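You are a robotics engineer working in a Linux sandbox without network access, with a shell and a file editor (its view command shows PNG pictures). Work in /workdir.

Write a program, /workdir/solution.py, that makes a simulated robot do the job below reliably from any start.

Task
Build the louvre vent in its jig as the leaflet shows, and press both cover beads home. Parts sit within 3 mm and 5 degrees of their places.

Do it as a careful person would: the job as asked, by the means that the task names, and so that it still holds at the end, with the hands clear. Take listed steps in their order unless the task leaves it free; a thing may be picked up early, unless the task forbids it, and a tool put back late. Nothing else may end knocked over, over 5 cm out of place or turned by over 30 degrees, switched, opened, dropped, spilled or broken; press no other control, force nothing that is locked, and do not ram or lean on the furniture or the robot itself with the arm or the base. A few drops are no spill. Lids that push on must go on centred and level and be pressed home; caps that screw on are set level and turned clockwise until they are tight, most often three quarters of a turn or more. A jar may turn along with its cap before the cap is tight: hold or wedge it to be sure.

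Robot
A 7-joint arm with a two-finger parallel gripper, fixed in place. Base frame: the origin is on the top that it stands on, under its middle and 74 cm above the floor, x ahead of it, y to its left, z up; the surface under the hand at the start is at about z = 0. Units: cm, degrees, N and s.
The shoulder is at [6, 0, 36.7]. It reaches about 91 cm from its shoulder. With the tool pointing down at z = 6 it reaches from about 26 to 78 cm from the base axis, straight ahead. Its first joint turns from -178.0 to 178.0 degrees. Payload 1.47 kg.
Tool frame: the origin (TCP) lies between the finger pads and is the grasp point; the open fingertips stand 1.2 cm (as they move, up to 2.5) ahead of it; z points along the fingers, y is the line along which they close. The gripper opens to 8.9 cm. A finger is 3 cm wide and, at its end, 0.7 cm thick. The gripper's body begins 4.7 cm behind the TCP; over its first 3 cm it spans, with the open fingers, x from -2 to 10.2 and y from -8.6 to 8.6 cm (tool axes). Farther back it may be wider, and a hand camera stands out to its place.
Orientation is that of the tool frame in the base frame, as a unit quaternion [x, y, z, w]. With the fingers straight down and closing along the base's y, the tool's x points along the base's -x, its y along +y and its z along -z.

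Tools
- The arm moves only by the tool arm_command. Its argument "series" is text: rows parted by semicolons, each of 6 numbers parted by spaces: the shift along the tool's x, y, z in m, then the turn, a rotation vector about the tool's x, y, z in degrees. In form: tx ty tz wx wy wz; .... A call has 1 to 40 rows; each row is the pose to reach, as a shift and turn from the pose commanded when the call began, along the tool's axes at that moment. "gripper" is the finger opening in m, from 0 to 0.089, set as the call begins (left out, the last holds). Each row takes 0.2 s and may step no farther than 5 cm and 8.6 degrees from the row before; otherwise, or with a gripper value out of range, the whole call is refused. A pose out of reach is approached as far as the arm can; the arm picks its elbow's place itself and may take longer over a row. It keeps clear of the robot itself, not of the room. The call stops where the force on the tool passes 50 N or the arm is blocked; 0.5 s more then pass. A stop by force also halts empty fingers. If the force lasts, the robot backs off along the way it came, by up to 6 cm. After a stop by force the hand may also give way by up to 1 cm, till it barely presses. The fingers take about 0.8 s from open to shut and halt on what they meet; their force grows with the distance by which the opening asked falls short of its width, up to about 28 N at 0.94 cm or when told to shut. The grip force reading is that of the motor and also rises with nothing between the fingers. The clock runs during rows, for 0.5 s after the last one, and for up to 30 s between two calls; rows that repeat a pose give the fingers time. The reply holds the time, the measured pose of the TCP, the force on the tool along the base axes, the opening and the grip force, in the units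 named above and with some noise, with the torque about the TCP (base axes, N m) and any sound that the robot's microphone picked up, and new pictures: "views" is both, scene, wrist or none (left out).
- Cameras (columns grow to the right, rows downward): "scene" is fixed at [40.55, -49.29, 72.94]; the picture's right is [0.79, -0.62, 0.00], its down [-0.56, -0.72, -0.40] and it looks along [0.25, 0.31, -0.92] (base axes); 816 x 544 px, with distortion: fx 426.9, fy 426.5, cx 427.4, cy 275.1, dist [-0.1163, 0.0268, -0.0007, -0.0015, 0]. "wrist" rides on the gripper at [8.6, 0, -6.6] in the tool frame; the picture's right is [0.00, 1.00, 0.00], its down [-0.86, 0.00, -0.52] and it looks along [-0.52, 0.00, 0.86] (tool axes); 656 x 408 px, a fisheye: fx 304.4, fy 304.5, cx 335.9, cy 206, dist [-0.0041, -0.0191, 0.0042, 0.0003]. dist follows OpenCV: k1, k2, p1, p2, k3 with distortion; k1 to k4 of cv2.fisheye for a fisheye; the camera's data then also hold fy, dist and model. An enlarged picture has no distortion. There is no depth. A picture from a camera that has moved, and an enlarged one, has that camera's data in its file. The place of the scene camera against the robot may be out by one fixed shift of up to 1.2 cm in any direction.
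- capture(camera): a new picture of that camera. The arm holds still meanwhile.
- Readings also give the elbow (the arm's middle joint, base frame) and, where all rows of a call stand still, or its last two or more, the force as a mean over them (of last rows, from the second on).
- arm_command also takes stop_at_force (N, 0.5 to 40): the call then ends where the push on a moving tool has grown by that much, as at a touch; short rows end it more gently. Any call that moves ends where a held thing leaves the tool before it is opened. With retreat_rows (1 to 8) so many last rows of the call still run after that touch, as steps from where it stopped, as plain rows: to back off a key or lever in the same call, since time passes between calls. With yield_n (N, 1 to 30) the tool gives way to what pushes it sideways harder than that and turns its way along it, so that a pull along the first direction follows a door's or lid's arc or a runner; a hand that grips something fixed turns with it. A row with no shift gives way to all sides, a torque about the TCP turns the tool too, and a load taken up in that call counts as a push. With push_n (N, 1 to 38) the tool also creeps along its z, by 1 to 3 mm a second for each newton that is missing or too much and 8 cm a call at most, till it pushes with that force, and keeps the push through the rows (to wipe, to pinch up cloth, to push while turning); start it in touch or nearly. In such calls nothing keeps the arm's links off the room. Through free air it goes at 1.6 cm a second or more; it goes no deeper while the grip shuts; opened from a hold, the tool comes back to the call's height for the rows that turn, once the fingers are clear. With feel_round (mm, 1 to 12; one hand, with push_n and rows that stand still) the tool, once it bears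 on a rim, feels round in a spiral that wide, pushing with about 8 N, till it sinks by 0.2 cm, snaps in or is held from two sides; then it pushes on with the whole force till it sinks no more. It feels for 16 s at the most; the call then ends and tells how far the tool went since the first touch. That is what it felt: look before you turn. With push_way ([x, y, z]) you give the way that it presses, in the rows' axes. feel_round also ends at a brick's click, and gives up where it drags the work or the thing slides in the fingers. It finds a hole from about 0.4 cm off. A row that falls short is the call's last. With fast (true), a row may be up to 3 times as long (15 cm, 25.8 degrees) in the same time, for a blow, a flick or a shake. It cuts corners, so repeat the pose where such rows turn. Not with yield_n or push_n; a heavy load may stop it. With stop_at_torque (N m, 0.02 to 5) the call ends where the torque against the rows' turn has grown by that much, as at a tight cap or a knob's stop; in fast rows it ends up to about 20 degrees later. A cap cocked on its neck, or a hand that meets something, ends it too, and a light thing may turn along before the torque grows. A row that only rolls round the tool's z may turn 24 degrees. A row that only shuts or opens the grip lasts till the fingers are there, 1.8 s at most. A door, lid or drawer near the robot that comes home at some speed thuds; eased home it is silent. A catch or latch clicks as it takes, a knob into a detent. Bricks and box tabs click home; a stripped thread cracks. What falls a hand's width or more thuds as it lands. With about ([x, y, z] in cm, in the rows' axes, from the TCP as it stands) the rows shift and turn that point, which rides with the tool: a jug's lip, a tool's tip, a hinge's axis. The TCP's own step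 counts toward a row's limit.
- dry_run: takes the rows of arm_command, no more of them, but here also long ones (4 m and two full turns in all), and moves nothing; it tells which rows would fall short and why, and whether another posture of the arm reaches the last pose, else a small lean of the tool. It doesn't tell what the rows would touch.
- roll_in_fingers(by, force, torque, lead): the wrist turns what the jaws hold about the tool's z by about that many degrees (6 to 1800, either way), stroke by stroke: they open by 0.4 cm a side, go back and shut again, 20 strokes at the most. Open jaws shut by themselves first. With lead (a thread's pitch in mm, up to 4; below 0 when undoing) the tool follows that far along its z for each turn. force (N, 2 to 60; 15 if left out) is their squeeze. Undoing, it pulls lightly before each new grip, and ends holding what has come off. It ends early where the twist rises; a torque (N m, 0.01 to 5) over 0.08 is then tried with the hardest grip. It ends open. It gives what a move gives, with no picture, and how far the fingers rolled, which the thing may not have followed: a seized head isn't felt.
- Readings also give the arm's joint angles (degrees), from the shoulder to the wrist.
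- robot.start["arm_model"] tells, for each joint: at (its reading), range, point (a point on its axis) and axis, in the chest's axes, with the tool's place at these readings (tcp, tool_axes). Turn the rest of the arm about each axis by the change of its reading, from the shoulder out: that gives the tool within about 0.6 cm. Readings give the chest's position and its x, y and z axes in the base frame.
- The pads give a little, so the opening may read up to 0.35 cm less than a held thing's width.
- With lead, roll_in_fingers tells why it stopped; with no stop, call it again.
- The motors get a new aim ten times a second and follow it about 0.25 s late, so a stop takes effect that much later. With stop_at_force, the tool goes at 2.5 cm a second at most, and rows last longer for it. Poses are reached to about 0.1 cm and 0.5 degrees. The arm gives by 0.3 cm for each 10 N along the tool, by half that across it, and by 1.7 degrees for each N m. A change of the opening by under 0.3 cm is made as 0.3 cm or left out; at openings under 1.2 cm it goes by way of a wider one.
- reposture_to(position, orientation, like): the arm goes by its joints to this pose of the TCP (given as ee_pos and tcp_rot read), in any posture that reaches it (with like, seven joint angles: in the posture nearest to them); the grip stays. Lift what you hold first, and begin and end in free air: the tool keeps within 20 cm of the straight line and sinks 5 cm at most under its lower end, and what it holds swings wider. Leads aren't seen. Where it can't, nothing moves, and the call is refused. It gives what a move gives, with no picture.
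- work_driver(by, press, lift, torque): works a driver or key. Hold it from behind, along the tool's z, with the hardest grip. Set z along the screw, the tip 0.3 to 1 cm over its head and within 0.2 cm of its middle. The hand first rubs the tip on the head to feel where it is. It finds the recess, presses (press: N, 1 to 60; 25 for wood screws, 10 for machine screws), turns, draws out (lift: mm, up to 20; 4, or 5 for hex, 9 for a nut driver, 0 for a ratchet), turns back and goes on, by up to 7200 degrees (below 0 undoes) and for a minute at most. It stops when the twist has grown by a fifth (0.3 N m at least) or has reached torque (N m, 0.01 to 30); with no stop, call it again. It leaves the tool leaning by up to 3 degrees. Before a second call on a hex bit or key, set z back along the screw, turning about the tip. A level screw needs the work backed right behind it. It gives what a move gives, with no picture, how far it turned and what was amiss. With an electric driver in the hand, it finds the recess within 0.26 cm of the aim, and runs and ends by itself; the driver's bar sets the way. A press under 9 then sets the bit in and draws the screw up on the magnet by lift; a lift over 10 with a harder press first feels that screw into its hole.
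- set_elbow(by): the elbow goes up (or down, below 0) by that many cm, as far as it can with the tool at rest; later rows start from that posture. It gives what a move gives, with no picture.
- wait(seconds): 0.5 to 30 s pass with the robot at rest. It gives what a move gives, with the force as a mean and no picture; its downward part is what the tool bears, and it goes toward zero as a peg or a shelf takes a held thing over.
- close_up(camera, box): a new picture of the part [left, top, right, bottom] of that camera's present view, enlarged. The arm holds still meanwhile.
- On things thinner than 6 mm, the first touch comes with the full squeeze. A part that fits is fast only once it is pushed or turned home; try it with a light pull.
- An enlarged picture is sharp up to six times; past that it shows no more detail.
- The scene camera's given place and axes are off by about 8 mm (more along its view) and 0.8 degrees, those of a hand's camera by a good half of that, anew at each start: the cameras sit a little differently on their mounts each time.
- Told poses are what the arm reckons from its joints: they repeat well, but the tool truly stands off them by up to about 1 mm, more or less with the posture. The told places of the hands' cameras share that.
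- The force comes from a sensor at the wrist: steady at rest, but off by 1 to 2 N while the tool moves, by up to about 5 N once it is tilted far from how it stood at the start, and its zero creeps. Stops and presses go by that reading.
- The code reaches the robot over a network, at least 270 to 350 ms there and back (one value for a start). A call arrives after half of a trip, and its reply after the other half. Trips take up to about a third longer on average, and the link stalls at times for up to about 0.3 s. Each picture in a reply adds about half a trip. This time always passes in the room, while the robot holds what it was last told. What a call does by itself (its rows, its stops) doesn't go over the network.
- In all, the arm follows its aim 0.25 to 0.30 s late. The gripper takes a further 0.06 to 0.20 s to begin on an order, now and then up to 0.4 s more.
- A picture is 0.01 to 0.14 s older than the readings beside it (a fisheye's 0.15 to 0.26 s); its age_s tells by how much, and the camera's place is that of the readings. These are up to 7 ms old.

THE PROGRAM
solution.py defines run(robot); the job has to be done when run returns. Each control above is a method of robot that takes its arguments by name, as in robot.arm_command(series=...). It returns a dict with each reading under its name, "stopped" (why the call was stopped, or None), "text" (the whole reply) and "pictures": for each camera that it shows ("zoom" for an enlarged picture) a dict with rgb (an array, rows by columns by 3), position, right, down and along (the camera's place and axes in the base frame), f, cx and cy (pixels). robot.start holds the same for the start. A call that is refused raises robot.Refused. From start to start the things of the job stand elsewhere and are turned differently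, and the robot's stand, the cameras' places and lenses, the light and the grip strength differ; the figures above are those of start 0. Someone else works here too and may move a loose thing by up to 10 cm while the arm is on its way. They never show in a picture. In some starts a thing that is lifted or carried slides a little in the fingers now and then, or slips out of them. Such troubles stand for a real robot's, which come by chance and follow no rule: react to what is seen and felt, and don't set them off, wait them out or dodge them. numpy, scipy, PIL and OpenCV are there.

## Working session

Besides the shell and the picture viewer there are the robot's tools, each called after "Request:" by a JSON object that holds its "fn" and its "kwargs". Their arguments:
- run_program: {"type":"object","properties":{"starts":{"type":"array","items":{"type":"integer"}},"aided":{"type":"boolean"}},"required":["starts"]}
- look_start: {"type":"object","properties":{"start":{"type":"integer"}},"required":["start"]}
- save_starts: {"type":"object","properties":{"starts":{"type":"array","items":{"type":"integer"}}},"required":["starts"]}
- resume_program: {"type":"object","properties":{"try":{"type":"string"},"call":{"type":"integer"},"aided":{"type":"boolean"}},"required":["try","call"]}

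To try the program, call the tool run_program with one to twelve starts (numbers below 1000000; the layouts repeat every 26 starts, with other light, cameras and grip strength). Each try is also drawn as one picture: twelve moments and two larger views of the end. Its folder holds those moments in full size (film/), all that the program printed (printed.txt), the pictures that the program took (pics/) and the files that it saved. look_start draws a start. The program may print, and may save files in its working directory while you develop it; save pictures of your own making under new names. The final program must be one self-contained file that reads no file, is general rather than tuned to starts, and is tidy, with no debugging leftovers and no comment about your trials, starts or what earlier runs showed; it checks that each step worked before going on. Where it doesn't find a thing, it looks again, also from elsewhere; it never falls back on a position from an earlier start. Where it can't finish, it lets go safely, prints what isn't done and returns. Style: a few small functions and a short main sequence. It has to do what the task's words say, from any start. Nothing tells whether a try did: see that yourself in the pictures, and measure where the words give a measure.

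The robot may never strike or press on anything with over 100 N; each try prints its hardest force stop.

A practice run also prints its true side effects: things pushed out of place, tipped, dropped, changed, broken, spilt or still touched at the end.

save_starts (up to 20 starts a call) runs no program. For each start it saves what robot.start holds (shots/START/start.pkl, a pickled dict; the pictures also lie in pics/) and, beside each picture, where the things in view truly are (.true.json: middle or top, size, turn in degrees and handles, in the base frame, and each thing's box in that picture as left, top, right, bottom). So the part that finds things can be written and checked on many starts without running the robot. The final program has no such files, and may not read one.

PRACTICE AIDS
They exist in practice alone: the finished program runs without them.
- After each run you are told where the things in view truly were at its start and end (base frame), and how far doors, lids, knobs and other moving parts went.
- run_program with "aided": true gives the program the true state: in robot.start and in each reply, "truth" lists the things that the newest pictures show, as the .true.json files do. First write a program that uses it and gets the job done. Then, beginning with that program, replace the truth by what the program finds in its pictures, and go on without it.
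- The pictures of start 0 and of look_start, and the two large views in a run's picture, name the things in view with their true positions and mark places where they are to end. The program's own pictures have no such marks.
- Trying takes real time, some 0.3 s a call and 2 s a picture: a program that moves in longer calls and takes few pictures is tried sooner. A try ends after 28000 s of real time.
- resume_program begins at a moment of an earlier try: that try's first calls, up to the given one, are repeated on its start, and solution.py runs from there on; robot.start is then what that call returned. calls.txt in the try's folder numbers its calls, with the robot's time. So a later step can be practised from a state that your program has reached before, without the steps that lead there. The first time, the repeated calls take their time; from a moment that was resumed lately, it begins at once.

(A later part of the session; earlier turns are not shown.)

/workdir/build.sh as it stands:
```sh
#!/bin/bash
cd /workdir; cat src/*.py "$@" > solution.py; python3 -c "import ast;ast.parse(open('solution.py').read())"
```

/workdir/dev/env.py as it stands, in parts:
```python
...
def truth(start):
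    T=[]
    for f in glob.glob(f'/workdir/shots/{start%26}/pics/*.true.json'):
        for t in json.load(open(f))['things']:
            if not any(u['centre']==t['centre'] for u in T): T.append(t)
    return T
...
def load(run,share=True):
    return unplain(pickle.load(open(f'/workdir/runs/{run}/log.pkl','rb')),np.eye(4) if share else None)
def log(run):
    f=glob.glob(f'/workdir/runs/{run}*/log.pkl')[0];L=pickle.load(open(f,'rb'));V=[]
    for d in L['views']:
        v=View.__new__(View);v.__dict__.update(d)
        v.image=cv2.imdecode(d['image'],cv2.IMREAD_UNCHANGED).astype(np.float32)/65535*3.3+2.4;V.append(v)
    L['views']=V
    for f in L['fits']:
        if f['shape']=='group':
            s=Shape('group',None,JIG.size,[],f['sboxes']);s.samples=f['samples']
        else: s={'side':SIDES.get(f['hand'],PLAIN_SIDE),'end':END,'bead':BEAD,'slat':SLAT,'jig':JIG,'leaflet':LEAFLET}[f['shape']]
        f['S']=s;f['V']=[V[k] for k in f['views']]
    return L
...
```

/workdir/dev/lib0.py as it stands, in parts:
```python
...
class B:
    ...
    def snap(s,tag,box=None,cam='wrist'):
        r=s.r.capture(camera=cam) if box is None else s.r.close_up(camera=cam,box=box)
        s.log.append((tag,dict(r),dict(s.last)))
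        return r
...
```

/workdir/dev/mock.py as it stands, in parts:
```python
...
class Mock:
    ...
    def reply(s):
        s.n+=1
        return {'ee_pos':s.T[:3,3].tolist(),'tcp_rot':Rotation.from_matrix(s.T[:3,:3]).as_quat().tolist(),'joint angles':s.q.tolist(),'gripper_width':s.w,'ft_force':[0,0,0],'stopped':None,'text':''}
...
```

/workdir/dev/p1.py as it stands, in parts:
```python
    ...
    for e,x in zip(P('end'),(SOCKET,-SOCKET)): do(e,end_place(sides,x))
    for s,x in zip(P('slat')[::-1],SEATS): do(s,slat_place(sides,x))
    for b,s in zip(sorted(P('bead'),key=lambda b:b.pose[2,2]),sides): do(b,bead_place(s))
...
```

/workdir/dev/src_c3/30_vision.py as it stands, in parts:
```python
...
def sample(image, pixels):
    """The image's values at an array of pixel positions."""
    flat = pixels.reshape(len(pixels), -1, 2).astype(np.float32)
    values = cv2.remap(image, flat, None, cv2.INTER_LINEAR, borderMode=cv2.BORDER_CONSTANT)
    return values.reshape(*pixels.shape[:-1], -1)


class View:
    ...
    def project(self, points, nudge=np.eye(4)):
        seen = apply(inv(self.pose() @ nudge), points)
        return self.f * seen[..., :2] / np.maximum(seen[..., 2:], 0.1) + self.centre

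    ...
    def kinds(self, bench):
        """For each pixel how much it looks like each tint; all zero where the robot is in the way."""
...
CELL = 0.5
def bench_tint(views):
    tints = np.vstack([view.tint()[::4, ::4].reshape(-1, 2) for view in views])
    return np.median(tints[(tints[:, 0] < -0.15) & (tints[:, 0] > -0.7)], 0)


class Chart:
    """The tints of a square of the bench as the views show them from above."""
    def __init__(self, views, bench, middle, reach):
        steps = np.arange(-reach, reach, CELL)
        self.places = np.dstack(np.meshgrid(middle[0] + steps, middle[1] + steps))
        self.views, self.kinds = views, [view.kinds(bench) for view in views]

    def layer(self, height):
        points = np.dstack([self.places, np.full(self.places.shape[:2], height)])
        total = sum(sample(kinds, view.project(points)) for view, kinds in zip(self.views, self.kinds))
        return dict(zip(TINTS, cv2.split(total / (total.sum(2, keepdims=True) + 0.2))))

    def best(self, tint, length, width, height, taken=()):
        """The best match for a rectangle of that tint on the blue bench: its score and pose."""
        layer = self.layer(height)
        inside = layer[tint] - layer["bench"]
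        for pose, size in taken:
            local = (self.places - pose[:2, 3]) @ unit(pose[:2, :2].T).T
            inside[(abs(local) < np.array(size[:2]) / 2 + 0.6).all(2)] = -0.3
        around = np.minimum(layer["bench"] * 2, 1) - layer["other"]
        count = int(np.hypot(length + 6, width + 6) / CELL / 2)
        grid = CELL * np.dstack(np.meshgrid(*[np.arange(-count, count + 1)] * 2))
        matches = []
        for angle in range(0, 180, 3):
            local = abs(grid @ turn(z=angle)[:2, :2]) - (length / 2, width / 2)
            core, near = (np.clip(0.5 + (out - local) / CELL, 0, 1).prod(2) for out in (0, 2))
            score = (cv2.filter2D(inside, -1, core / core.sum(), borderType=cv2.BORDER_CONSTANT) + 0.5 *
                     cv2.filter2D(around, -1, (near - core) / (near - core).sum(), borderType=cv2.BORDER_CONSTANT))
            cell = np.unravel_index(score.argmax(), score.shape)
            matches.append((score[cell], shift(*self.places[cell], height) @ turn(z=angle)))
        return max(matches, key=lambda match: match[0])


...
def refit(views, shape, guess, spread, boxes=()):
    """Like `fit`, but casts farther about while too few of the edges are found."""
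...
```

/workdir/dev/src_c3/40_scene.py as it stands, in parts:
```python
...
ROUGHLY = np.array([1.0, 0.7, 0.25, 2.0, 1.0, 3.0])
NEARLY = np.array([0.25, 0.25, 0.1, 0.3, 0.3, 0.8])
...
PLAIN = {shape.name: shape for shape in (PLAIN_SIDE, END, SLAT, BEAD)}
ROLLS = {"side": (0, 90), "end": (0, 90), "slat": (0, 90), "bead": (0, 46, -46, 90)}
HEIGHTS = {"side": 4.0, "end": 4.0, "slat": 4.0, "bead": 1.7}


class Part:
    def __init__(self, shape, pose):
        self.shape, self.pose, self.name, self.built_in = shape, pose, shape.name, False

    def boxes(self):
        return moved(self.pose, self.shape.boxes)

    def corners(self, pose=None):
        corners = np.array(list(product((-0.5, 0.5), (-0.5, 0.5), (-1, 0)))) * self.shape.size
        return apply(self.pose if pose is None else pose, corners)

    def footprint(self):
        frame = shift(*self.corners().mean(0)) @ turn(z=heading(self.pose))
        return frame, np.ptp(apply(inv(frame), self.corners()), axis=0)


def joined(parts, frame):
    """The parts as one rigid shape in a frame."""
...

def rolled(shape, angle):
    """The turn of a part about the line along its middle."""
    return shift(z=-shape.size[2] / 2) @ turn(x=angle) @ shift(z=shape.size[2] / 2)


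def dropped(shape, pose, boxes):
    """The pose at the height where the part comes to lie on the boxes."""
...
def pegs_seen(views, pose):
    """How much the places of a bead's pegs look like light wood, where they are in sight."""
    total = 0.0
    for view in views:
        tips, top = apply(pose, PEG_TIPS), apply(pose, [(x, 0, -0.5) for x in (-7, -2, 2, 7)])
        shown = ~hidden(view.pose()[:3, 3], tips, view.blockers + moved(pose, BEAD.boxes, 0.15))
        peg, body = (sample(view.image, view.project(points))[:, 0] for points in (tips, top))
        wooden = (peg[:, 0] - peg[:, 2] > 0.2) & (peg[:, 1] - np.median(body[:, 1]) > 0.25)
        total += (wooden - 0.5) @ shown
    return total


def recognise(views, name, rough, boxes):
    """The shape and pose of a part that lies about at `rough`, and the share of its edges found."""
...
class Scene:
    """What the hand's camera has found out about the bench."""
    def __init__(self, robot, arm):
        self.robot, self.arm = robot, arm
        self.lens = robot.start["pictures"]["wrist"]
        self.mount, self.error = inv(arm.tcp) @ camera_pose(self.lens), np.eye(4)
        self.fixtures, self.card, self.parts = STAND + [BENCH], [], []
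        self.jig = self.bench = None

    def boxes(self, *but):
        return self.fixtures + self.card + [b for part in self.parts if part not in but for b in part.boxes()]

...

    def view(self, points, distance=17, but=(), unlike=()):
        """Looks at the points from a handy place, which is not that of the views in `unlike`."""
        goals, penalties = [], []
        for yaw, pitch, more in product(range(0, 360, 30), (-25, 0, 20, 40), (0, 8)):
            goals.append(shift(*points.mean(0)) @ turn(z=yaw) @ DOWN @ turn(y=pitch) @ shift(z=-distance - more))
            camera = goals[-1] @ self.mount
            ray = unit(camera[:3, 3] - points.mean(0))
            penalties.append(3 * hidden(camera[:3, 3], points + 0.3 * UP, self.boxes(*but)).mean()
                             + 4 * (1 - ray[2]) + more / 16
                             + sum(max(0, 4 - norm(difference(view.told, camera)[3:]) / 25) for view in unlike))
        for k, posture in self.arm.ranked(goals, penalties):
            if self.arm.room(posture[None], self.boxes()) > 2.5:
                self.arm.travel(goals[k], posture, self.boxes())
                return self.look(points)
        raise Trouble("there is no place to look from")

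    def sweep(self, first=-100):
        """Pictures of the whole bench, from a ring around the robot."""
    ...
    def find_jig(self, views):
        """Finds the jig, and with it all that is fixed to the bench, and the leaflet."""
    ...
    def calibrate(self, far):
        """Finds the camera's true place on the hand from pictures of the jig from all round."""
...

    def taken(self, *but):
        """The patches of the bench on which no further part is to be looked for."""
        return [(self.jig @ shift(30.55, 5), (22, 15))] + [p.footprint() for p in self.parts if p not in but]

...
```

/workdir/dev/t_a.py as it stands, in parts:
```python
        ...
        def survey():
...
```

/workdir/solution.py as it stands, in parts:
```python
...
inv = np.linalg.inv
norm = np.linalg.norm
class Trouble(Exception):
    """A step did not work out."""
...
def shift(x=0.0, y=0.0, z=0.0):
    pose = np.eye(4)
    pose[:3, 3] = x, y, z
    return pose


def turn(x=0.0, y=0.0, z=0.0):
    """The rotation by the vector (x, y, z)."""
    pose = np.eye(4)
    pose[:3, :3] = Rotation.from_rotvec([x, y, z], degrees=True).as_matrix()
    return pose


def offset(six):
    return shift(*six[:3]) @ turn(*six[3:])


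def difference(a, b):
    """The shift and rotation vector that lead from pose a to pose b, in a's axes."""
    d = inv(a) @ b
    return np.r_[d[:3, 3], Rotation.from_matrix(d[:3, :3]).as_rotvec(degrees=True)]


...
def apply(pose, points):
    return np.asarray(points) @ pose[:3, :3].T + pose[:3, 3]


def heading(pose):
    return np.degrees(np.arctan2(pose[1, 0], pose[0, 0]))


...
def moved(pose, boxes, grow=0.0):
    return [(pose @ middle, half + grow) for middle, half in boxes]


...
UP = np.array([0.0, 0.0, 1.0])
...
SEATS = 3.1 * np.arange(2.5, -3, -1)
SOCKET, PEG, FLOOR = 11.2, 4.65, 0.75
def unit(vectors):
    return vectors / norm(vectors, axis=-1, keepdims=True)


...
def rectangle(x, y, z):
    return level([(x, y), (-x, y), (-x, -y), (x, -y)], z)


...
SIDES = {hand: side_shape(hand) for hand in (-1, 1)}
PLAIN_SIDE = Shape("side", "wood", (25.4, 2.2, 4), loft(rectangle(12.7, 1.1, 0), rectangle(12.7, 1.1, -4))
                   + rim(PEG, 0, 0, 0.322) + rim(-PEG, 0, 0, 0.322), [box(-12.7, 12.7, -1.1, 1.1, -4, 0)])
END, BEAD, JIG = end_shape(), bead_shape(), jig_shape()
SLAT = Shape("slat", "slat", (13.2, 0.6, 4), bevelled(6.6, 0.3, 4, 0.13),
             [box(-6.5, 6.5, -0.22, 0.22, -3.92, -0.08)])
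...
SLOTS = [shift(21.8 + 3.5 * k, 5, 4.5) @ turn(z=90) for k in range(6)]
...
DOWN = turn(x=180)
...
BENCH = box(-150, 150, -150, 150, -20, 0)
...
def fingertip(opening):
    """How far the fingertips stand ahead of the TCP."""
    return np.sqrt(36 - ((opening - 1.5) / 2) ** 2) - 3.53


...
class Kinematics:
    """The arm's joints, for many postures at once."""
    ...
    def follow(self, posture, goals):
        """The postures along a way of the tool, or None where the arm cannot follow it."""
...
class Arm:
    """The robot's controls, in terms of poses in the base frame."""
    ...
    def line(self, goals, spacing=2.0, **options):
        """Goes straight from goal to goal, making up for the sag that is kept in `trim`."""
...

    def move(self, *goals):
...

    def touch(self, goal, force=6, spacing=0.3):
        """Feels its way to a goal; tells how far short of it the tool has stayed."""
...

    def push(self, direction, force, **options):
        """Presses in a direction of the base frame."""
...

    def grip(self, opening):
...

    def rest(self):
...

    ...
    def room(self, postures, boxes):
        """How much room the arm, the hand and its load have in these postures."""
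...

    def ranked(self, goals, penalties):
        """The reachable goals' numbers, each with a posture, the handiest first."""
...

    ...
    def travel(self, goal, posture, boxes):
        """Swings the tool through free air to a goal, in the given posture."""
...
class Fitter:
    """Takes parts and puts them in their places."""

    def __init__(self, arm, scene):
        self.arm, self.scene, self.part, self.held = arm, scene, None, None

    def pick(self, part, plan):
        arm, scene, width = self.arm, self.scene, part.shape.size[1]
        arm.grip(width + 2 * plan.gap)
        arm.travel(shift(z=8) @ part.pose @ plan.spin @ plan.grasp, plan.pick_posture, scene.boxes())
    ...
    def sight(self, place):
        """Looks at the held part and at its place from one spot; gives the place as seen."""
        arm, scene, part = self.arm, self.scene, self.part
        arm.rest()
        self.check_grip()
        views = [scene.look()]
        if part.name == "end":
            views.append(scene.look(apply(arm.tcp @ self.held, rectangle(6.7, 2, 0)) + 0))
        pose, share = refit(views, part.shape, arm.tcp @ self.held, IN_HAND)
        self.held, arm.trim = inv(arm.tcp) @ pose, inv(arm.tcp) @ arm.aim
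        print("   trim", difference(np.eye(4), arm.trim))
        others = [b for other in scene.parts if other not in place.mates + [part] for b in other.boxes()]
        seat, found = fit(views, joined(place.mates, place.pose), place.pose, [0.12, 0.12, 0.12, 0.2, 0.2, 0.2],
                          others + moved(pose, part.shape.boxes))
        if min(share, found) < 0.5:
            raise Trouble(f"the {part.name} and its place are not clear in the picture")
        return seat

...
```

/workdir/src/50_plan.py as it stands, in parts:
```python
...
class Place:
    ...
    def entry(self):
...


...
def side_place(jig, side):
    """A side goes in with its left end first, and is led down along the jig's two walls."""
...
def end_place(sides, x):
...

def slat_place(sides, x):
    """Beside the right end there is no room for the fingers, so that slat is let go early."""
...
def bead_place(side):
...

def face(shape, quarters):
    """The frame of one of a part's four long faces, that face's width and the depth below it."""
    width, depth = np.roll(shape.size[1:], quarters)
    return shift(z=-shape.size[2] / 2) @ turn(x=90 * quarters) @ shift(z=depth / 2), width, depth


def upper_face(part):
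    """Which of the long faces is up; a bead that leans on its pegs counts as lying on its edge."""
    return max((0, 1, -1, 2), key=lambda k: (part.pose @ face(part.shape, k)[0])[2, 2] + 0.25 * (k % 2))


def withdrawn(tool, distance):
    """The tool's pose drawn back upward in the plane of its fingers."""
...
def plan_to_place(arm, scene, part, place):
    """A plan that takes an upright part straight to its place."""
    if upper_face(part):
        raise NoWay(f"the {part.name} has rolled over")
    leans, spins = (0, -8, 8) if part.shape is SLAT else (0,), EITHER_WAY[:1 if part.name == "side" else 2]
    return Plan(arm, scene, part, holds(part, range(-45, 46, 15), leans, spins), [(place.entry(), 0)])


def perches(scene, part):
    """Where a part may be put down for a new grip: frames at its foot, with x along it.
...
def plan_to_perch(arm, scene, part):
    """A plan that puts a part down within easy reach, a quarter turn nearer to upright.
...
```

```bash
cd /workdir && sed -i 's/leans, spins = (0, -8, 8) if/leans, spins = (0, -7, 7, -13, 13) if/' src/50_plan.py && sed -i "s/zip(P('slat')\[::-1\],SEATS)/zip(P('slat'),SEATS)/" dev/p1.py && python3 - <<'EOF'
p='/workdir/src/30_vision.py';s=open(p).read()
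s=s.replace('''        self.views, self.kinds = views, [view.kinds(bench) for view in views]

''','''        self.views, self.kinds = views, [view.kinds(bench) for view in views]
        self.blue = self.layer(0)["bench"]

''')
s=s.replace('''    def best(self, tint,''','''    def bare(self, points):
        """Whether the bench was seen to be bare under the points."""
        return sample(self.blue, (points[:, :2] - self.places[0, 0]) / CELL).mean() > 0.7

    def best(self, tint,''')
open(p,'w').write(s)

p='/workdir/src/40_scene.py';s=open(p).read()
s=s.replace("sample(view.image, view.project(points))[:, 0] for","sample(view.image, view.project(points)) for")
s=s.replace('''HEIGHTS = {"side": 4.0, "end": 4.0, "slat": 4.0, "bead": 1.7}
''','')
s=s.replace('''    def __init__(self, shape, pose):
        self.shape, self.pose, self.name, self.built_in = shape, pose, shape.name, False
''','''    """A part of the kit. Its `state` is "racked", "loose" or "built in"."""

    def __init__(self, shape, pose, state="loose"):
        self.shape, self.pose, self.name, self.state = shape, pose, shape.name, state
''')
s=s.replace('''        self.jig = self.bench = None

''','''        self.jig = self.bench = self.chart = None

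    def named(self, name):
        return [part for part in self.parts if part.name == name]

''')
s=s.replace('''    def view(self, points, distance=17, but=(), unlike=()):
        """Looks at the points from a handy place, which is not that of the views in `unlike`."""
''','''    def view(self, points, distance=17, but=(), unlike=(), bearing=UP):
        """Looks at the points from a handy place, about in the given bearing and unlike earlier views."""
''')
s=s.replace("+ 4 * (1 - ray[2]) + more / 16","+ 8 * (1 - ray @ bearing) + more / 16")
a=s.index('    def taken(self')
s=s[:a]+'''    def survey(self):
        views = self.sweep()
        self.find_jig(views)
        self.parts = [Part(SLAT, self.jig @ slot, "racked") for slot in SLOTS]
        self.parts += [Part(shape, None) for shape in (PLAIN_SIDE, PLAIN_SIDE, END, END, BEAD, BEAD)]
        self.find_loose_parts(views)
        self.calibrate(views)
        self.find_loose_parts(views)

    def find_loose_parts(self, views):
        """Finds roughly where each loose part lies, standing or on its flank."""
        self.chart = Chart(views, self.bench, (30, 8), 85)
        loose = [part for part in self.parts if part.state == "loose"]
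        taken = [part.footprint() for part in self.parts if part not in loose]
        for part in sorted(loose, key=lambda part: part.name != "side"):
            plain, matches = PLAIN[part.name], []
            for quarters in (0,) if part.shape is BEAD else (0, 1):
                frame, width, height = face(plain, quarters)
                score, top = self.chart.best(plain.tint, plain.size[0], width, max(height, 1.7), taken)
                pose, share = fit(views, plain, top @ inv(frame), ROUGHLY)
                matches.append((score + share, pose))
            part.pose = max(matches, key=lambda match: match[0])[1]
            taken.append(part.footprint())

    def locate(self, part):
        """Looks closely at a loose part from two sides. If it is not there, searches the bench again."""
        for attempt in range(3):
            if attempt:
                self.find_loose_parts(self.sweep(9 * attempt - 113))
            middle, across = part.corners().mean(0), turn(z=heading(part.pose))[:3, 1]
            points = middle + (part.corners() - middle) * 1.1
            views = [self.view(points, 17 + 2 * attempt, [part], bearing=unit(UP + lean * across))
                     for lean in (-0.5, 0.5)]
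            shape, pose, share = recognise(views, part.name, part.pose, self.boxes(part))
            if share > 0.7:
                part.shape, part.pose = shape, pose
                return
        raise Trouble(f"a {part.name} is not to be found")
'''
q='/workdir/src/50_plan.py';t=open(q).read()
a=t.index('def face(');b=t.index('def upper_face')
f=t[a:b];t=t[:a]+t[b:];open(q,'w').write(t)
s=s.replace('def rolled(',f+'def rolled(')
open(p,'w').write(s)
EOF
cat > src/60_work.py <<'EOF'


# ---------------------------------------------------------------- handling the parts

IN_HAND = np.array([0.15, 0.03, 0.08, 0.1, 0.6, 0.1])
IN_PLACE = np.array([0.12, 0.12, 0.12, 0.2, 0.2, 0.2])
DITHER = [(0, 0), (0, 0), (0, 0.06), (0, -0.06), (0.06, 0), (-0.06, 0)]


class Fitter:
    """Takes parts and puts them in their places."""

    def __init__(self, arm, scene):
        self.arm, self.scene = arm, scene
        self.plan = self.held = None

    def build_in(self, part, find_place):
        """Brings a part to its place. After a mishap it looks for the part and begins anew."""
        for attempt in range(8):
            try:
                if part.state == "loose":
                    self.scene.locate(part)
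                place, snaps = find_place(), self.arm.snaps
                try:
                    self.pick(plan_to_place(self.arm, self.scene, part, place))
                except NoWay:
                    self.pick(plan_to_perch(self.arm, self.scene, part))
                    self.put_down()
                    continue
                self.insert(place)
                self.settle(part, place)
                if part.shape is BEAD:
                    self.press_home(part, snaps)
                return
            except Trouble as trouble:
                print(f"Mishap with a {part.name}: {trouble}.")
                if part.state == "built in":
                    raise
                part.state = "loose"
                self.let_go()
        raise Trouble(f"a {part.name} could not be put in its place")

    def pick(self, plan):
        arm, scene, part, hold = self.arm, self.scene, plan.part, plan.hold
        arm.grip(plan.opening)
        arm.travel(withdrawn(part.pose @ hold.reach, 8), plan.pick_posture, scene.boxes())
        pose, share = fit([scene.look(part.corners())], part.shape, part.pose, NEARLY, scene.boxes(part))
        if share < 0.55:
            raise Trouble("it is not where it was")
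        goal, part.pose = pose @ hold.reach, pose
        if arm.touch([withdrawn(goal, 4), goal], spacing=0.5) > 0.3:
            raise Trouble("the fingers met something on their way down")
        arm.grip(0)
        if not -0.45 < arm.opening - hold.width < 0.15 + hold.slack:
            arm.grip(plan.opening)
            raise Trouble("the fingers did not close on it")
        self.plan, self.held = plan, inv(hold.grasp)
        arm.load = moved(self.held, part.shape.boxes)
        plan.exit = [shift(*(goal - plan.exit[0])[:3, 3]) @ pose for pose in plan.exit]
        arm.move(*plan.exit[1:])

    def holding(self):
        return self.plan is not None and self.arm.opening > self.plan.hold.width - 0.45

    def check_grip(self):
        self.arm.rest()
        if not self.holding():
            raise Trouble("it has slipped out of the fingers")

    def carry(self):
        """Takes the held part to the beginning of its way down."""
        arm, plan = self.arm, self.plan
        self.check_grip()
        arm.travel(plan.entry[0] @ plan.hold.grasp, plan.place_posture, self.scene.boxes(plan.part))
        self.check_grip()

    def release(self):
        arm, plan = self.arm, self.plan
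        plan.part.pose, arm.load, self.plan = arm.tcp @ self.held, [], None
        arm.grip(plan.hold.width + 0.7 + plan.hold.slack)
        arm.move(withdrawn(arm.aim, 8))

    def put_down(self):
        """Sets the held part on the perch of its plan."""
        arm = self.arm
        self.carry()
        above, down = (pose @ inv(self.held) for pose in self.plan.entry[1:])
        arm.touch([above], spacing=0.5)
        arm.touch([shift(z=-0.6) @ down], 3, 0.12)
        self.release()

    def let_go(self):
        """Puts back what the hand holds and raises the hand."""
        arm, plan = self.arm, self.plan
        arm.rest()
        if self.holding():
            arm.move(shift(z=max(0, plan.exit[-1][2, 3] - arm.aim[2, 3])) @ arm.aim)
            arm.travel(plan.exit[-1], plan.pick_posture, self.scene.boxes(plan.part))
            arm.touch(plan.exit[-2::-1])
            self.release()
        elif plan is not None:
            pose = arm.tcp @ self.held
            plan.part.pose = dropped(plan.part.shape, shift(*pose[:3, 3]) @ turn(z=heading(pose)), [BENCH])
            arm.load, self.plan = [], None
        arm.line([withdrawn(arm.aim, max(1, 16 - arm.aim[2, 3]))])

    def seat_seen(self, views, part, place, boxes):
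        """The place as the views show it, from the parts that make it."""
        others = [b for other in self.scene.parts if other not in (part, *place.mates) for b in other.boxes()]
        return fit(views, joined(place.mates, place.pose), place.pose, IN_PLACE, others + boxes)

    def sight(self, place):
        """Looks at the held part and at its place from one spot; gives the place as seen."""
        arm, scene, part = self.arm, self.scene, self.plan.part
        self.check_grip()
        views = [scene.look()]
        if part.shape is END:
            views.append(scene.look(apply(arm.tcp @ self.held, rectangle(6.7, 2, 0))))
        pose, share = refit(views, part.shape, arm.tcp @ self.held, IN_HAND)
        seat, found = self.seat_seen(views, part, place, moved(pose, part.shape.boxes))
        if min(share, found) < 0.5:
            raise Trouble("the picture does not show it and its place clearly")
        self.held = inv(arm.tcp) @ pose
        return seat

    def insert(self, place):
        """Leads the held part into its place and lets it go; where it catches, it takes aim anew."""
        arm, part = self.arm, self.plan.part
        self.carry()
        for miss in DITHER:
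            arm.move(place.entry()[0] @ inv(self.held))
            seat = self.sight(place) @ shift(*miss)
            hover, mouth, *down = (seat @ step @ inv(self.held) for step in place.way)
            arm.move(withdrawn(hover, 0.3) @ turn(z=0.7), hover)
            if arm.touch([mouth], 5, 0.15) < 0.3:
                if arm.touch(down, 15, 0.2) < (0.7 if part.shape is BEAD else 0.3):
                    self.check_grip()
                    return self.release()
            self.check_grip()
            arm.move(hover)
        raise Trouble("it does not go in")

    def deviation(self, part, place):
        """How far a part that has been let go stands off its place, or None if it is not to be seen there."""
        self.arm.rest()
        views = [self.scene.look(part.corners(place.pose))]
        seat = self.seat_seen(views, part, place, moved(place.pose, part.shape.boxes))[0]
        fits = [fit(views, part.shape, seat @ shift(z=z), IN_PLACE, self.scene.boxes(part))
                for z in np.arange(0, place.way[-1][2, 3] + 0.7, 0.45)]
        pose, share = max(fits, key=lambda found: found[1])
        return difference(seat, pose) if share > 0.5 else None

    def settle(self, part, place):
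        """Checks that a part is down in its place, and pushes it on if it has stopped short."""
        for attempt in range(4):
            off = self.deviation(part, place)
            if off is None or abs(off[:2]).max() > 0.3:
                raise Trouble("it has not stayed in its place")
            part.pose = place.pose
            if part.shape is BEAD or off[2] < 0.15:
                part.state = "built in"
                return
            self.push_on(part, place, off[2], 8 + 6 * attempt)
        raise Trouble("it does not go all the way down")

    def fingertips_over(self, spot, height):
        """Brings the shut fingertips above a spot, a frame with z up; gives the tool's pose there."""
        arm, goals, penalties = self.arm, [], []
        for flip, pitch in product((0, 180), range(-45, 46, 15)):
            tip = spot @ turn(z=flip) @ shift(z=1.5 * abs(np.sin(np.radians(pitch))))
            goals.append(tip @ DOWN @ turn(y=pitch) @ shift(z=-fingertip(0)))
            penalties.append((pitch / 20) ** 2)
        arm.grip(0)
        for k, posture in arm.ranked([shift(z=height) @ goal for goal in goals], penalties):
            if arm.room(posture[None], self.scene.boxes()) > 1 and arm.kinematics.follow(posture, [goals[k]]) is not None:
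                arm.travel(shift(z=height) @ goals[k], posture, self.scene.boxes())
                return goals[k]
        raise Trouble("the fingertips cannot get there")

    def push_on(self, part, place, proud, force):
        """Pushes a part that stands proud along its way in, with the fingertips on its top."""
        arm, axis = self.arm, place.pose[:3, 2]
        top = apply(place.pose, [0, 0, 0]) + 0.3 * abs(place.pose[2, 1]) * UP
        goal = self.fingertips_over(shift(*top) @ turn(z=heading(place.pose)), proud + 4)
        arm.move(shift(*(proud + 0.3) * axis + 0.3 * UP) @ goal)
        arm.touch([shift(*proud * axis) @ goal, shift(*-0.2 * axis) @ goal], force, 0.15)
        arm.move(shift(z=9) @ arm.aim)
        arm.grip(3)

    def press_home(self, bead, snaps):
        """Presses a bead over both its pegs, harder each round, until it has been heard to snap."""
        arm = self.arm
        for deeper in (0, 0.15, 0.3):
            for x in (PEG, -PEG):
                goal = self.fingertips_over(bead.pose @ shift(x), 3)
                arm.touch([shift(z=-0.3) @ goal], 5)
                arm.push(-UP, 38)
                if deeper:
                    arm.line([shift(z=-deeper) @ arm.aim], 0.05)
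                arm.move(shift(z=3) @ goal)
            if arm.snaps > snaps:
                return
        raise Trouble("a bead has not snapped home")
EOF
cat > src/70_main.py <<'EOF'


# ---------------------------------------------------------------- the job

def build(scene, fitter):
    """The leaflet's steps: the sides, the ends, the slats from right to left, the beads."""
    jig = Part(JIG, scene.jig)
    for side in scene.named("side"):
        fitter.build_in(side, lambda: side_place(jig, side))
    sides = sorted(scene.named("side"), key=hand_of, reverse=True)
    for end, x in zip(scene.named("end"), (SOCKET, -SOCKET)):
        fitter.build_in(end, lambda: end_place(sides, x))
    for slat, x in zip(scene.named("slat"), SEATS):
        fitter.build_in(slat, lambda: slat_place(sides, x))
    for bead, side in zip(scene.named("bead"), sides):
        fitter.build_in(bead, lambda: bead_place(side))


def run(robot):
    arm = Arm(robot)
    scene = Scene(robot, arm)
    fitter = Fitter(arm, scene)
    try:
        scene.survey()
        build(scene, fitter)
        print("The vent is built and both beads have snapped home.")
    except Trouble as trouble:
        left = [part.name for part in scene.parts if part.state != "built in"]
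        print(f"The vent is not finished: {trouble}. Not built in: {', '.join(left) or 'no part'}.")
    fitter.let_go()
EOF
cat > dev/t_dbg.py <<'EOF'


# ---- dev only
import pickle, time, traceback, base64, zlib, sys
np.set_printoptions(precision=2, suppress=True, linewidth=170)
FITS,VIEWS,CHECK,LOG=[],[],[],[]
DBG={'on':False}
RESUME=None
def say(*a): LOG.append(' '.join(str(x) for x in a))
_print=print
def print(*a): say('PRINT',*a);_print(*a)
_fit=fit
def fit(views,shape,guess,spread,boxes=(),camera_spread=()):
    pose,share=_fit(views,shape,guess,spread,boxes,camera_spread)
    if DBG['on']:
        say(f"  fit#{len(FITS)} {shape.name} v{[v.n for v in views]} {share:.2f} d={difference(guess,pose)}")
        FITS.append(dict(views=[v.n for v in views],shape=shape.name,samples=shape.samples.astype(np.float32) if shape.name=='group' else None,sboxes=shape.boxes,
                         hand=1 if shape is SIDES[1] else -1 if shape is SIDES[-1] else 0,guess=guess,spread=spread,boxes=list(boxes),pose=pose,share=share))
    return pose,share
_look=Scene.look
def look(self,*a,**k):
    v=_look(self,*a,**k);v.n=len(VIEWS);v.tcp=self.arm.tcp;v.opening=self.arm.opening;VIEWS.append(v);return v
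Scene.look=look
def dump(**more):
    out=[]
    for v in VIEWS:
        d=dict(v.__dict__);d['image']=cv2.imencode('.png',np.clip(np.exp(d['image'])-11.5,0,255).astype(np.uint8))[1];out.append(d)
    pickle.dump(dict(views=out,fits=FITS,v8=True,**more),open('log.pkl','wb'));open('log.txt','w').write('\n'.join(LOG)+'\n')
class Counting:
    def __init__(s,robot): s.r,s.n,s.start,s.Refused=robot,0,robot.start,robot.Refused
    def __getattr__(s,name):
        def call(**k):
            r=getattr(s.r,name)(**k);s.n+=1
            if r.get('stopped'): say('   STOP',s.n,name,r['stopped'],r.get('ft_force'))
            if 'heard:' in r.get('text',''): say('   HEARD',s.n,r['text'].partition('heard:')[2].strip()[:60])
            return r
        return call
_note=Arm.note
def note(self,reply):
    _note(self,reply);self.time=reply.get('time_s')
Arm.note=note
def trace(cls,name,info=None):
    f=getattr(cls,name)
    def g(self,*a,**k):
        r=f(self,*a,**k);arm=getattr(self,'arm',self)
        say(f' {name} c{arm.robot.n} t{arm.time}',info(self,a,r) if info else '');return r
    setattr(cls,name,g)
rollof=lambda p:round(np.degrees(np.arctan2(p[2,1],p[2,2])))
trace(Arm,'touch',lambda s,a,r:f'left {r:.2f} {difference(s.tcp,a[0][-1])} F{s.force}')
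trace(Arm,'push',lambda s,a,r:f'z {s.tcp[2,3]:.2f} F{s.force}')
trace(Arm,'grip',lambda s,a,r:f'{a[0]:.2f} -> {s.opening}')
trace(Scene,'locate',lambda s,a,r:f'{a[0].name} {a[0].corners().mean(0)} yaw {heading(a[0].pose):.1f} roll {rollof(a[0].pose)} pitch {np.degrees(a[0].pose[2,0]):.1f}')
trace(Fitter,'pick',lambda s,a,r:f'grasp {difference(DOWN if a[0].hold.grasp[0,0]>0 else turn(z=180)@DOWN,a[0].hold.grasp)} to {a[0].entry[-1][:3,3]} roll {rollof(a[0].entry[-1])}')
trace(Fitter,'sight',lambda s,a,r:f'slid {difference(inv(s.plan.hold.grasp),s.held)} seat {difference(a[0].pose,r)}')
trace(Fitter,'deviation',lambda s,a,r:r)
for _n in ('release','put_down','let_go','push_on','press_home'): trace(Fitter,_n)
SH={'s1':SIDES[1],'s-1':SIDES[-1],'sp':PLAIN_SIDE,'e':END,'b':BEAD,'l':SLAT}
def checkpoint(arm,sc,label):
    arm.rest()
    lens={k:(v if k!='rgb' else v.shape) for k,v in sc.lens.items()}
    st=dict(n=arm.robot.n,label=label,kin=dict(arm.kinematics.__dict__),aim=arm.aim,lens=lens,chart=dict(places=sc.chart.places[:1,:1],blue=np.round(sc.chart.blue*8).astype(np.uint8)),
            scene={k:v for k,v in sc.__dict__.items() if k not in('robot','arm','lens','parts','chart')},
            parts=[{**p.__dict__,'shape':[k for k,v in SH.items() if v is p.shape][0]} for p in sc.parts])
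    CHECK.append((st['n'],label,pickle.dumps(st)));say(f'== {label} call {st["n"]} t={arm.time}')
_build_in=Fitter.build_in
def build_in(self,part,*a):
    DBG['on']=True
    if part.state!='built in': checkpoint(self.arm,self.scene,part.name);_build_in(self,part,*a)
Fitter.build_in=build_in
STATE={}
_ainit,_sinit=Arm.__init__,Scene.__init__
def ainit(arm,robot):
    if RESUME is None: return _ainit(arm,robot)
    st=STATE['st']=pickle.loads(zlib.decompress(base64.b64decode(RESUME)));robot.n=st['n']
    arm.robot=robot;arm.kinematics=Kinematics.__new__(Kinematics);arm.kinematics.__dict__.update(st['kin'])
    arm.snaps=0;arm.note(robot.start);arm.aim,arm.load=st['aim'],[]
def sinit(sc,robot,arm):
    STATE['sc']=sc
    if RESUME is None: return _sinit(sc,robot,arm)
    st=STATE['st'];sc.__dict__.update(st['scene']);sc.robot,sc.arm=robot,arm;sc.lens={**st['lens'],'rgb':np.zeros(st['lens']['rgb'],np.uint8)}
    sc.chart=Chart.__new__(Chart);sc.chart.places,sc.chart.blue=st['chart']['places'],st['chart']['blue'].astype(np.float32)/8
    sc.parts=[];sc.survey=lambda:None
    for d in st['parts']:
        p=Part.__new__(Part);p.__dict__.update(d);p.shape=SH[d['shape']];sc.parts.append(p)
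Arm.__init__,Scene.__init__=ainit,sinit
_run=run
def run(robot):
    try: _run(Counting(robot))
    except Exception: print(traceback.format_exc())
    sc=STATE['sc'];say('cam',difference(np.eye(4),sc.error),'t',sc.arm.time);dump(jig=sc.jig,check=CHECK)
EOF
python3 - <<'EOF'
p='/workdir/dev/env.py';s=open(p).read()
s=s.replace("v.image=cv2.imdecode(d['image'],cv2.IMREAD_UNCHANGED).astype(np.float32)/65535*3.3+2.4;V.append(v)","im=cv2.imdecode(d['image'],cv2.IMREAD_UNCHANGED).astype(np.float32);v.image=np.log(im+12) if L.get('v8') else im/65535*3.3+2.4;V.append(v)")
open(p,'w').write(s)
EOF
./build.sh dev/t_dbg.py; python3 -m pyflakes solution.py 2>&1 | head; cd dev; OMP_NUM_THREADS=1 python3 p1.py 21; cat > b3.py <<'EOF'
from mock import *
for r in ('012_start13','013_start8','013_start16','013_start3','013_start14','013_start23'):
    D=load(r);n=int(r.split('start')[1]);T=truth(n)
    err={13:[-.12,-.31,-.33,-.14,-.43,-.40],3:[.14,-.29,-.13,-.31,.25,.29],8:[.18,.12,-.39,-.01,-.05,-.68],14:[-.06,-.33,.80,-.63,-.07,.25],16:[-.10,.17,.96,-.25,-.09,-.28],23:[.31,.01,-.73,-.60,.41,-.40]}[n]
    V=D['survey'];V[0].error[:]=offset(err);_,arm,sc=scene(n);sc.bench=bench_tint(V)
    for p in sc.parts: p.state='racked' if p.name=='slat' else 'loose'
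    t0=time.time();sc.find_loose_parts(V);out=f'{n} {time.time()-t0:.0f}s'
    for p in sc.parts[:6]:
        c=p.corners().mean(0);t=min([t for t in T if p.name in t['name']],key=lambda t:norm(t['centre'][:2]-c[:2]))
        out+=f" {p.name} {norm(c[:2]-t['centre'][:2]):.1f},{c[2]:.1f},r{np.degrees(np.arctan2(p.pose[2,1],p.pose[2,2])):.0f}"
    print(out,len(perches(sc,sc.named('end')[0])))
    for name,pose,v in D['parts']:
        if name=='bead':
            t=min([t for t in T if name in t['name']],key=lambda t:norm(t['centre'][:2]-pose[:2,3]))
            views=[v]+[w for nm,p,w in D['parts'] if w is not v and (abs(w.project(pose[None,:3,3])-328)<280).all()][:1]
            t0=time.time();sh,p,s=recognise(views,name,pose,sc.fixtures)
            print('   ',len(views),f"share {s:.2f} roll {np.degrees(np.arctan2(p[2,1],p[2,2])):.0f} tilt {t['tilt']} z {p[2,3]:.2f}",t['foot_top_z'],f'{time.time()-t0:.1f}s')
EOF
python3 b3.py
```

```text
python3.13: No module named pyflakes
21: si:0.4 si:0.4 en:0.0 en:0.0 sl:0.4 sl:0.0 sl:0.5 sl:1.2(p15 l7>40) sl:2.0(p-15 l-13>-40) sl:2.5(p-15 l-13>40) be:0.0 be:0.0 11s
13 17s side 0.1,2.0,r1 side 0.1,2.0,r1 end 0.1,2.0,r0 end 0.1,2.0,r0 bead 0.2,1.5,r-1 bead 0.1,0.4,r-2 70
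    2 share 0.92 roll -1 tilt 0 z 2.17 [0.3, 2.1] 2.6s
    2 share 0.90 roll -179 tilt 180 z -0.09 [0.0, 1.8] 1.6s
8 17s side 0.1,2.0,r1 side 0.1,2.0,r0 end 0.1,2.0,r-0 end 0.1,2.0,r-1 bead 0.1,1.5,r-1 bead 0.0,1.2,r-1 74
    2 share 0.75 roll -1 tilt 0 z 1.71 [0.3, 2.1] 2.5s
    2 share 0.67 roll 89 tilt 90 z 1.66 [0.0, 2.2] 1.7s
16 17s side 0.1,2.0,r-0 side 0.1,2.0,r0 end 0.2,2.0,r-0 end 0.2,1.9,r0 bead 0.0,1.5,r-0 bead 0.2,1.0,r4 94
    2 share 0.94 roll 0 tilt 0 z 2.03 [0.3, 2.1] 0.7s
    1 share 0.96 roll 47 tilt 46 z 1.29 [-0.6, 2.2] 0.5s
3 17s side 0.2,1.9,r-0 side 0.2,2.0,r1 end 0.2,1.9,r-0 end 0.1,1.9,r-0 bead 0.1,1.1,r1 bead 0.2,1.4,r1 74
    2 share 0.93 roll 1 tilt 0 z 1.77 [0.0, 1.8] 0.3s
    2 share 0.92 roll 2 tilt 3 z 1.96 [-0.4, 2.6] 2.9s
14 18s side 0.1,1.9,r-1 side 1.6,1.9,r0 end 0.1,2.0,r0 end 0.1,2.0,r0 bead 0.2,1.5,r-0 bead 0.2,1.2,r-1 94
    1 share 0.89 roll -2 tilt 0 z 1.75 [0.0, 1.8] 0.8s
    1 share 0.87 roll -0 tilt 0 z 2.07 [0.3, 2.1] 1.7s
23 17s side 0.1,2.0,r-1 side 0.2,2.1,r-1 end 0.1,2.1,r0 end 0.1,2.1,r-0 bead 0.1,1.3,r1 bead 0.2,1.5,r0 62
    2 share 0.92 roll -0 tilt 0 z 2.11 [0.3, 2.1] 2.7s
    2 share 0.92 roll 2 tilt 3 z 2.01 [-0.4, 2.7] 2.7s
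```

Request:
{"fn": "run_program", "kwargs": {"starts": [5,6]}}

```text
start 5: the program ran to its end; ended at 1002 s after 516 calls; force stops 0; side effects: none; picture: runs/017_start5/film.png
truly, at the start (base frame, cm): louvre slat middle [40.0, -29.3, 2.5], turned -90.0 degrees; louvre slat middle [40.0, -32.8, 2.5], turned -90.0 degrees; louvre slat middle [40.0, -36.3, 2.5], turned -90.0 degrees; louvre slat middle [40.0, -39.8, 2.5], turned -90.0 degrees; louvre slat middle [40.0, -43.3, 2.5], turned -90.0 degrees; louvre slat middle [40.0, -46.8, 2.5], turned -90.0 degrees; louvre side middle [31.8, 11.7, 2.0], turned -2.0 degrees; louvre end middle [26.1, -38.3, 2.0], turned -175.0 degrees; louvre side middle [38.6, 20.7, 2.0], turned -176.0 degrees; louvre end middle [18.4, -29.7, 2.0], turned 16.0 degrees; cover bead middle [40.0, 26.3, 1.2], turned 0.0 degrees; cover bead middle [41.1, 39.6, 1.0], turned -145.0 degrees
truly, at the end (base frame, cm): louvre slat middle [35.0, -15.3, 3.0], turned -90.0 degrees; louvre slat middle [35.0, -12.2, 3.0], turned -90.0 degrees; louvre slat middle [35.0, -9.1, 3.0], turned -90.0 degrees; louvre slat middle [35.0, -6.0, 3.0], turned 90.0 degrees; louvre slat middle [35.0, -2.9, 3.0], turned 90.0 degrees; louvre slat middle [35.0, 0.2, 3.0], turned 90.0 degrees; louvre side middle [27.9, -7.5, 2.8], turned -90.0 degrees; louvre end middle [35.0, -18.7, 2.8], turned -90.0 degrees; louvre side middle [42.1, -7.5, 2.8], turned -90.0 degrees; louvre end middle [35.0, 3.7, 2.8], turned 90.0 degrees; cover bead middle [42.1, -7.5, 4.9], turned -90.0 degrees; cover bead middle [27.9, -7.5, 4.9], turned 90.0 degrees; leaflet middle [58.7, -4.5, 13.3], turned -90.0 degrees
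Mishap with a slat: it does not go in.
The vent is built and both beads have snapped home.

start 6: the program ran to its end; ended at 1459 s after 777 calls; force stops 0; side effects: none; picture: runs/017_start6/film.png
truly, at the start (base frame, cm): louvre slat middle [40.0, -24.3, 2.5], turned -90.0 degrees; louvre slat middle [40.0, -27.8, 2.5], turned -90.0 degrees; louvre slat middle [40.0, -31.3, 2.5], turned -90.0 degrees; louvre slat middle [40.0, -34.8, 2.5], turned -90.0 degrees; louvre slat middle [40.0, -38.3, 2.5], turned -90.0 degrees; louvre slat middle [40.0, -41.8, 2.5], turned -90.0 degrees; louvre side middle [29.0, 17.1, 2.0], turned -7.0 degrees; louvre end middle [12.3, -27.9, 2.0], turned -123.0 degrees; louvre side middle [31.8, 23.7, 2.0], turned 176.0 degrees; louvre end middle [16.9, -45.5, 2.0], turned 101.0 degrees; cover bead middle [40.0, 31.3, 1.2], turned 0.0 degrees; cover bead middle [29.2, 47.3, 0.9], turned -27.0 degrees; leaflet middle [58.5, 3.3, 13.3], turned -90.0 degrees
truly, at the end (base frame, cm): louvre slat middle [35.0, -10.2, 3.0], turned -90.0 degrees; louvre slat middle [35.1, -7.1, 3.0], turned -90.0 degrees; louvre slat middle [35.0, -4.0, 3.0], turned 90.0 degrees; louvre slat middle [35.0, -0.9, 3.0], turned 90.0 degrees; louvre slat middle [35.0, 2.2, 3.0], turned 90.0 degrees; louvre slat middle [35.0, 5.3, 3.0], turned 90.0 degrees; louvre side middle [27.9, -2.5, 2.8], turned -90.0 degrees; louvre end middle [35.0, -13.7, 2.8], turned -90.0 degrees; louvre side middle [42.1, -2.5, 2.8], turned -90.0 degrees; louvre end middle [35.0, 8.7, 2.8], turned 90.0 degrees; cover bead middle [31.2, -4.8, 5.7], turned 2.0 degrees; cover bead middle [31.1, -9.0, 4.9], turned 176.0 degrees; leaflet middle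 [58.5, 3.3, 13.3], turned -90.0 degrees
Mishap with a bead: the picture does not show it and its place clearly.
Mishap with a bead: the hand was stopped (stopped in row 8: the held thing left the tool; the commanded pose is now the measured one).
Mishap with a bead: there is no way to take the bead from where it lies.
Mishap with a bead: there is no way to take the bead from where it lies.
Mishap with a bead: a bead is not to be found.
Mishap with a bead: a bead is not to be found.
The vent is not finished: a bead could not be put in its place. Not built in: bead, bead.
```

```bash
cd /workdir
grep -v "^  fit" runs/017_start5/log.txt | cut -c1-170 | head -75
```

```text
== side call 44 t=105.8
 locate c50 t114.9 side [38.64 20.64  2.02] yaw -175.6 roll 0 pitch -0.1
 grip c51 t120.8 3.60 -> 3.6
 touch c55 t130.8 left 0.07 [ 0.01 -0.05 -0.05 -0.11  0.23 -0.09] F[-0.5 -0.1  0.2]
 grip c56 t133.0 0.00 -> 2.19
 pick c57 t135.5 grasp [ 0.   -0.   -0.56  0.   -0.   -0.  ] to [42.17 -7.51  4.77] roll 0
 sight c66 t150.2 slid [-0.    0.03 -0.01 -0.   -0.14  0.04] seat [-0.05  0.04 -0.03 -0.14 -0.08 -0.  ]
 touch c68 t155.1 left 0.06 [ 0.06  0.01  0.01  0.13  0.   -0.12] F[-0.6 -0.1 -1.3]
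 touch c69 t158.6 left 0.17 [ 0.1   0.03  0.14 -0.11  0.14 -0.12] F[-2.4 -1.3  3.2]
 grip c71 t162.4 2.90 -> 2.84
 release c72 t164.2 
 deviation c74 t165.6 [ 0.06  0.02  0.06  0.01  0.14 -0.05]
== side call 75 t=167.8
 locate c81 t176.0 side [31.8  11.67  2.06] yaw -2.2 roll 0 pitch 0.0
 grip c82 t182.7 3.60 -> 3.55
 touch c86 t193.6 left 0.06 [ 0.01 -0.06  0.   -0.18  0.09  0.05] F[-0.6  0.   0.4]
 grip c87 t195.5 0.00 -> 2.19
 pick c88 t197.9 grasp [  1.23  -0.    -0.48   0.   -30.    -0.  ] to [27.85 -7.51  4.77] roll 0
 sight c95 t207.3 slid [-0.06 -0.03 -0.1   0.04 -0.07 -0.15] seat [ 0.01 -0.03 -0.06 -0.05 -0.02 -0.11]
 touch c97 t212.4 left 0.06 [-0.02 -0.05 -0.   -0.07 -0.14 -0.16] F[-0.8  0.1 -1.1]
 touch c98 t215.7 left 0.10 [-0.04  0.03  0.09 -0.1   0.1   0.02] F[-0.6 -0.1 -0.4]
 grip c100 t218.7 2.90 -> 2.87
 release c101 t220.8 
 deviation c103 t222.1 [ 0.12 -0.03  0.03 -0.02 -0.15  0.04]
== end call 104 t=224.3
 locate c110 t235.4 end [ 26.12 -38.36   2.  ] yaw 95.5 roll 0 pitch -0.1
 grip c111 t238.0 3.20 -> 3.16
 touch c115 t246.6 left 0.09 [0.08 0.03 0.02 0.17 0.14 0.06] F[-0.6 -0.1  0.3]
 grip c116 t248.4 0.00 -> 1.8
 pick c117 t250.9 grasp [ 1.   -0.   -0.57  0.    0.    0.  ] to [ 35.01 -18.73   4.8 ] roll 0
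 sight c125 t260.1 slid [ 0.   -0.05 -0.05 -0.    0.    0.01] seat [ 0.04 -0.06  0.02 -0.13  0.06  0.08]
 touch c127 t265.8 left 0.03 [-0.02  0.02 -0.   -0.13 -0.18 -0.07] F[-0.7  0.  -0.2]
 touch c128 t270.3 left 0.02 [-0.02  0.   -0.   -0.13 -0.18 -0.07] F[-1.  -0.3 -0.2]
 grip c130 t273.2 2.50 -> 2.52
 release c131 t275.1 
 deviation c133 t276.4 [ 0.1  -0.01  0.15 -0.    0.09  0.01]
 grip c134 t279.5 0.00 -> 0.0
 touch c138 t285.9 left 0.21 [ 0.01 -0.01  0.21 -0.    0.   -0.11] F[-2.4  0.6  6.6]
 grip c140 t290.1 3.00 -> 2.99
 push_on c140 t290.1 
 deviation c142 t291.4 [ 0.04  0.    0.13 -0.   -0.05 -0.05]
== end call 143 t=293.6
 locate c149 t301.8 end [ 18.41 -29.81   2.02] yaw 106.5 roll 0 pitch -0.2
 grip c150 t304.5 3.20 -> 3.28
 touch c154 t315.1 left 0.03 [ 0.01 -0.02  0.01 -0.13  0.03  0.06] F[-1.2 -0.4  0.2]
 grip c155 t316.9 0.00 -> 1.8
 pick c156 t319.4 grasp [  1.64  -0.    -0.61   0.   -15.     0.  ] to [35.01  3.67  4.8 ] roll 0
 sight c165 t330.6 slid [ 0.02 -0.04  0.   -0.01  0.16  0.11] seat [ 0.07 -0.03  0.02  0.07  0.07 -0.08]
 touch c167 t336.2 left 0.03 [ 0.02  0.02 -0.    0.01  0.03  0.18] F[-0.9 -0.2 -0.6]
 touch c168 t340.5 left 0.05 [-0.01 -0.    0.05  0.01  0.03  0.18] F[-1.  -0.4 -0.3]
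 grip c170 t343.5 2.50 -> 2.52
 release c171 t345.6 
 deviation c173 t346.9 [ 0.03 -0.01 -0.   -0.   -0.16  0.04]
== slat call 174 t=349.2
 grip c175 t352.0 2.00 -> 2.01
 touch c179 t362.0 left 0.06 [-0.01 -0.06 -0.03  0.21 -0.12  0.12] F[-1.  -0.4  0.2]
 grip c180 t363.9 0.00 -> 0.59
 pick c181 t366.4 grasp [ 1.   -0.   -1.35  0.   -0.   -0.  ] to [ 35.01 -18.43   6.72] roll 40
 sight c188 t375.3 slid [-0.12 -0.01  0.13 -0.12  1.51 -0.05] seat [-0.01 -0.04 -0.02 -0.1   0.   -0.02]
   STOP 190 arm_command stopped in row 8: the force on the tool changed by as much as was asked; the commanded pose now lies on the row's line, as far along as the tool g
 touch c190 t380.4 left 0.39 [ 0.01  0.    0.39  0.22  0.34 -0.09] F[-1.8  0.   0.2]
 sight c195 t385.5 slid [-0.12 -0.    0.13 -0.11  1.53 -0.06] seat [ 0.02 -0.   -0.04 -0.09  0.05 -0.04]
 touch c197 t391.5 left 0.04 [ 0.04 -0.01 -0.01  0.21 -0.17 -0.28] F[-2.1  1.  -0.4]
 touch c198 t393.8 left 0.08 [-0.03 -0.03  0.07 -0.14  0.12 -0.05] F[-2.2  0.1 -0.1]
 grip c200 t397.0 1.30 -> 1.28
 release c201 t399.2 
 deviation c203 t400.5 [-0.   -0.03  0.04  0.01  0.   -0.17]
== slat call 204 t=403.9
 grip c205 t406.6 2.00 -> 2.01
 touch c209 t414.7 left 0.06 [ 0.04  0.05 -0.02  0.02 -0.01  0.09] F[-0.9 -0.5  0.2]
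 grip c210 t416.5 0.00 -> 0.59
 pick c211 t418.9 grasp [ 1.   -0.   -1.35  0.   -0.   -0.  ] to [ 35.01 -13.53   4.58] roll 40
 sight c218 t427.7 slid [-0.06 -0.02 -0.    0.03  0.17 -0.09] seat [ 0.01 -0.04 -0.06 -0.13  0.01 -0.07]
 touch c220 t433.0 left 0.05 [ 0.    0.01  0.05  0.15  0.03 -0.2 ] F[-1.7  0.1 -0.2]
 touch c221 t438.0 left 0.08 [ 0.01 -0.01  0.07  0.04  0.03 -0.2 ] F[-2.   0.7  1.5]
```

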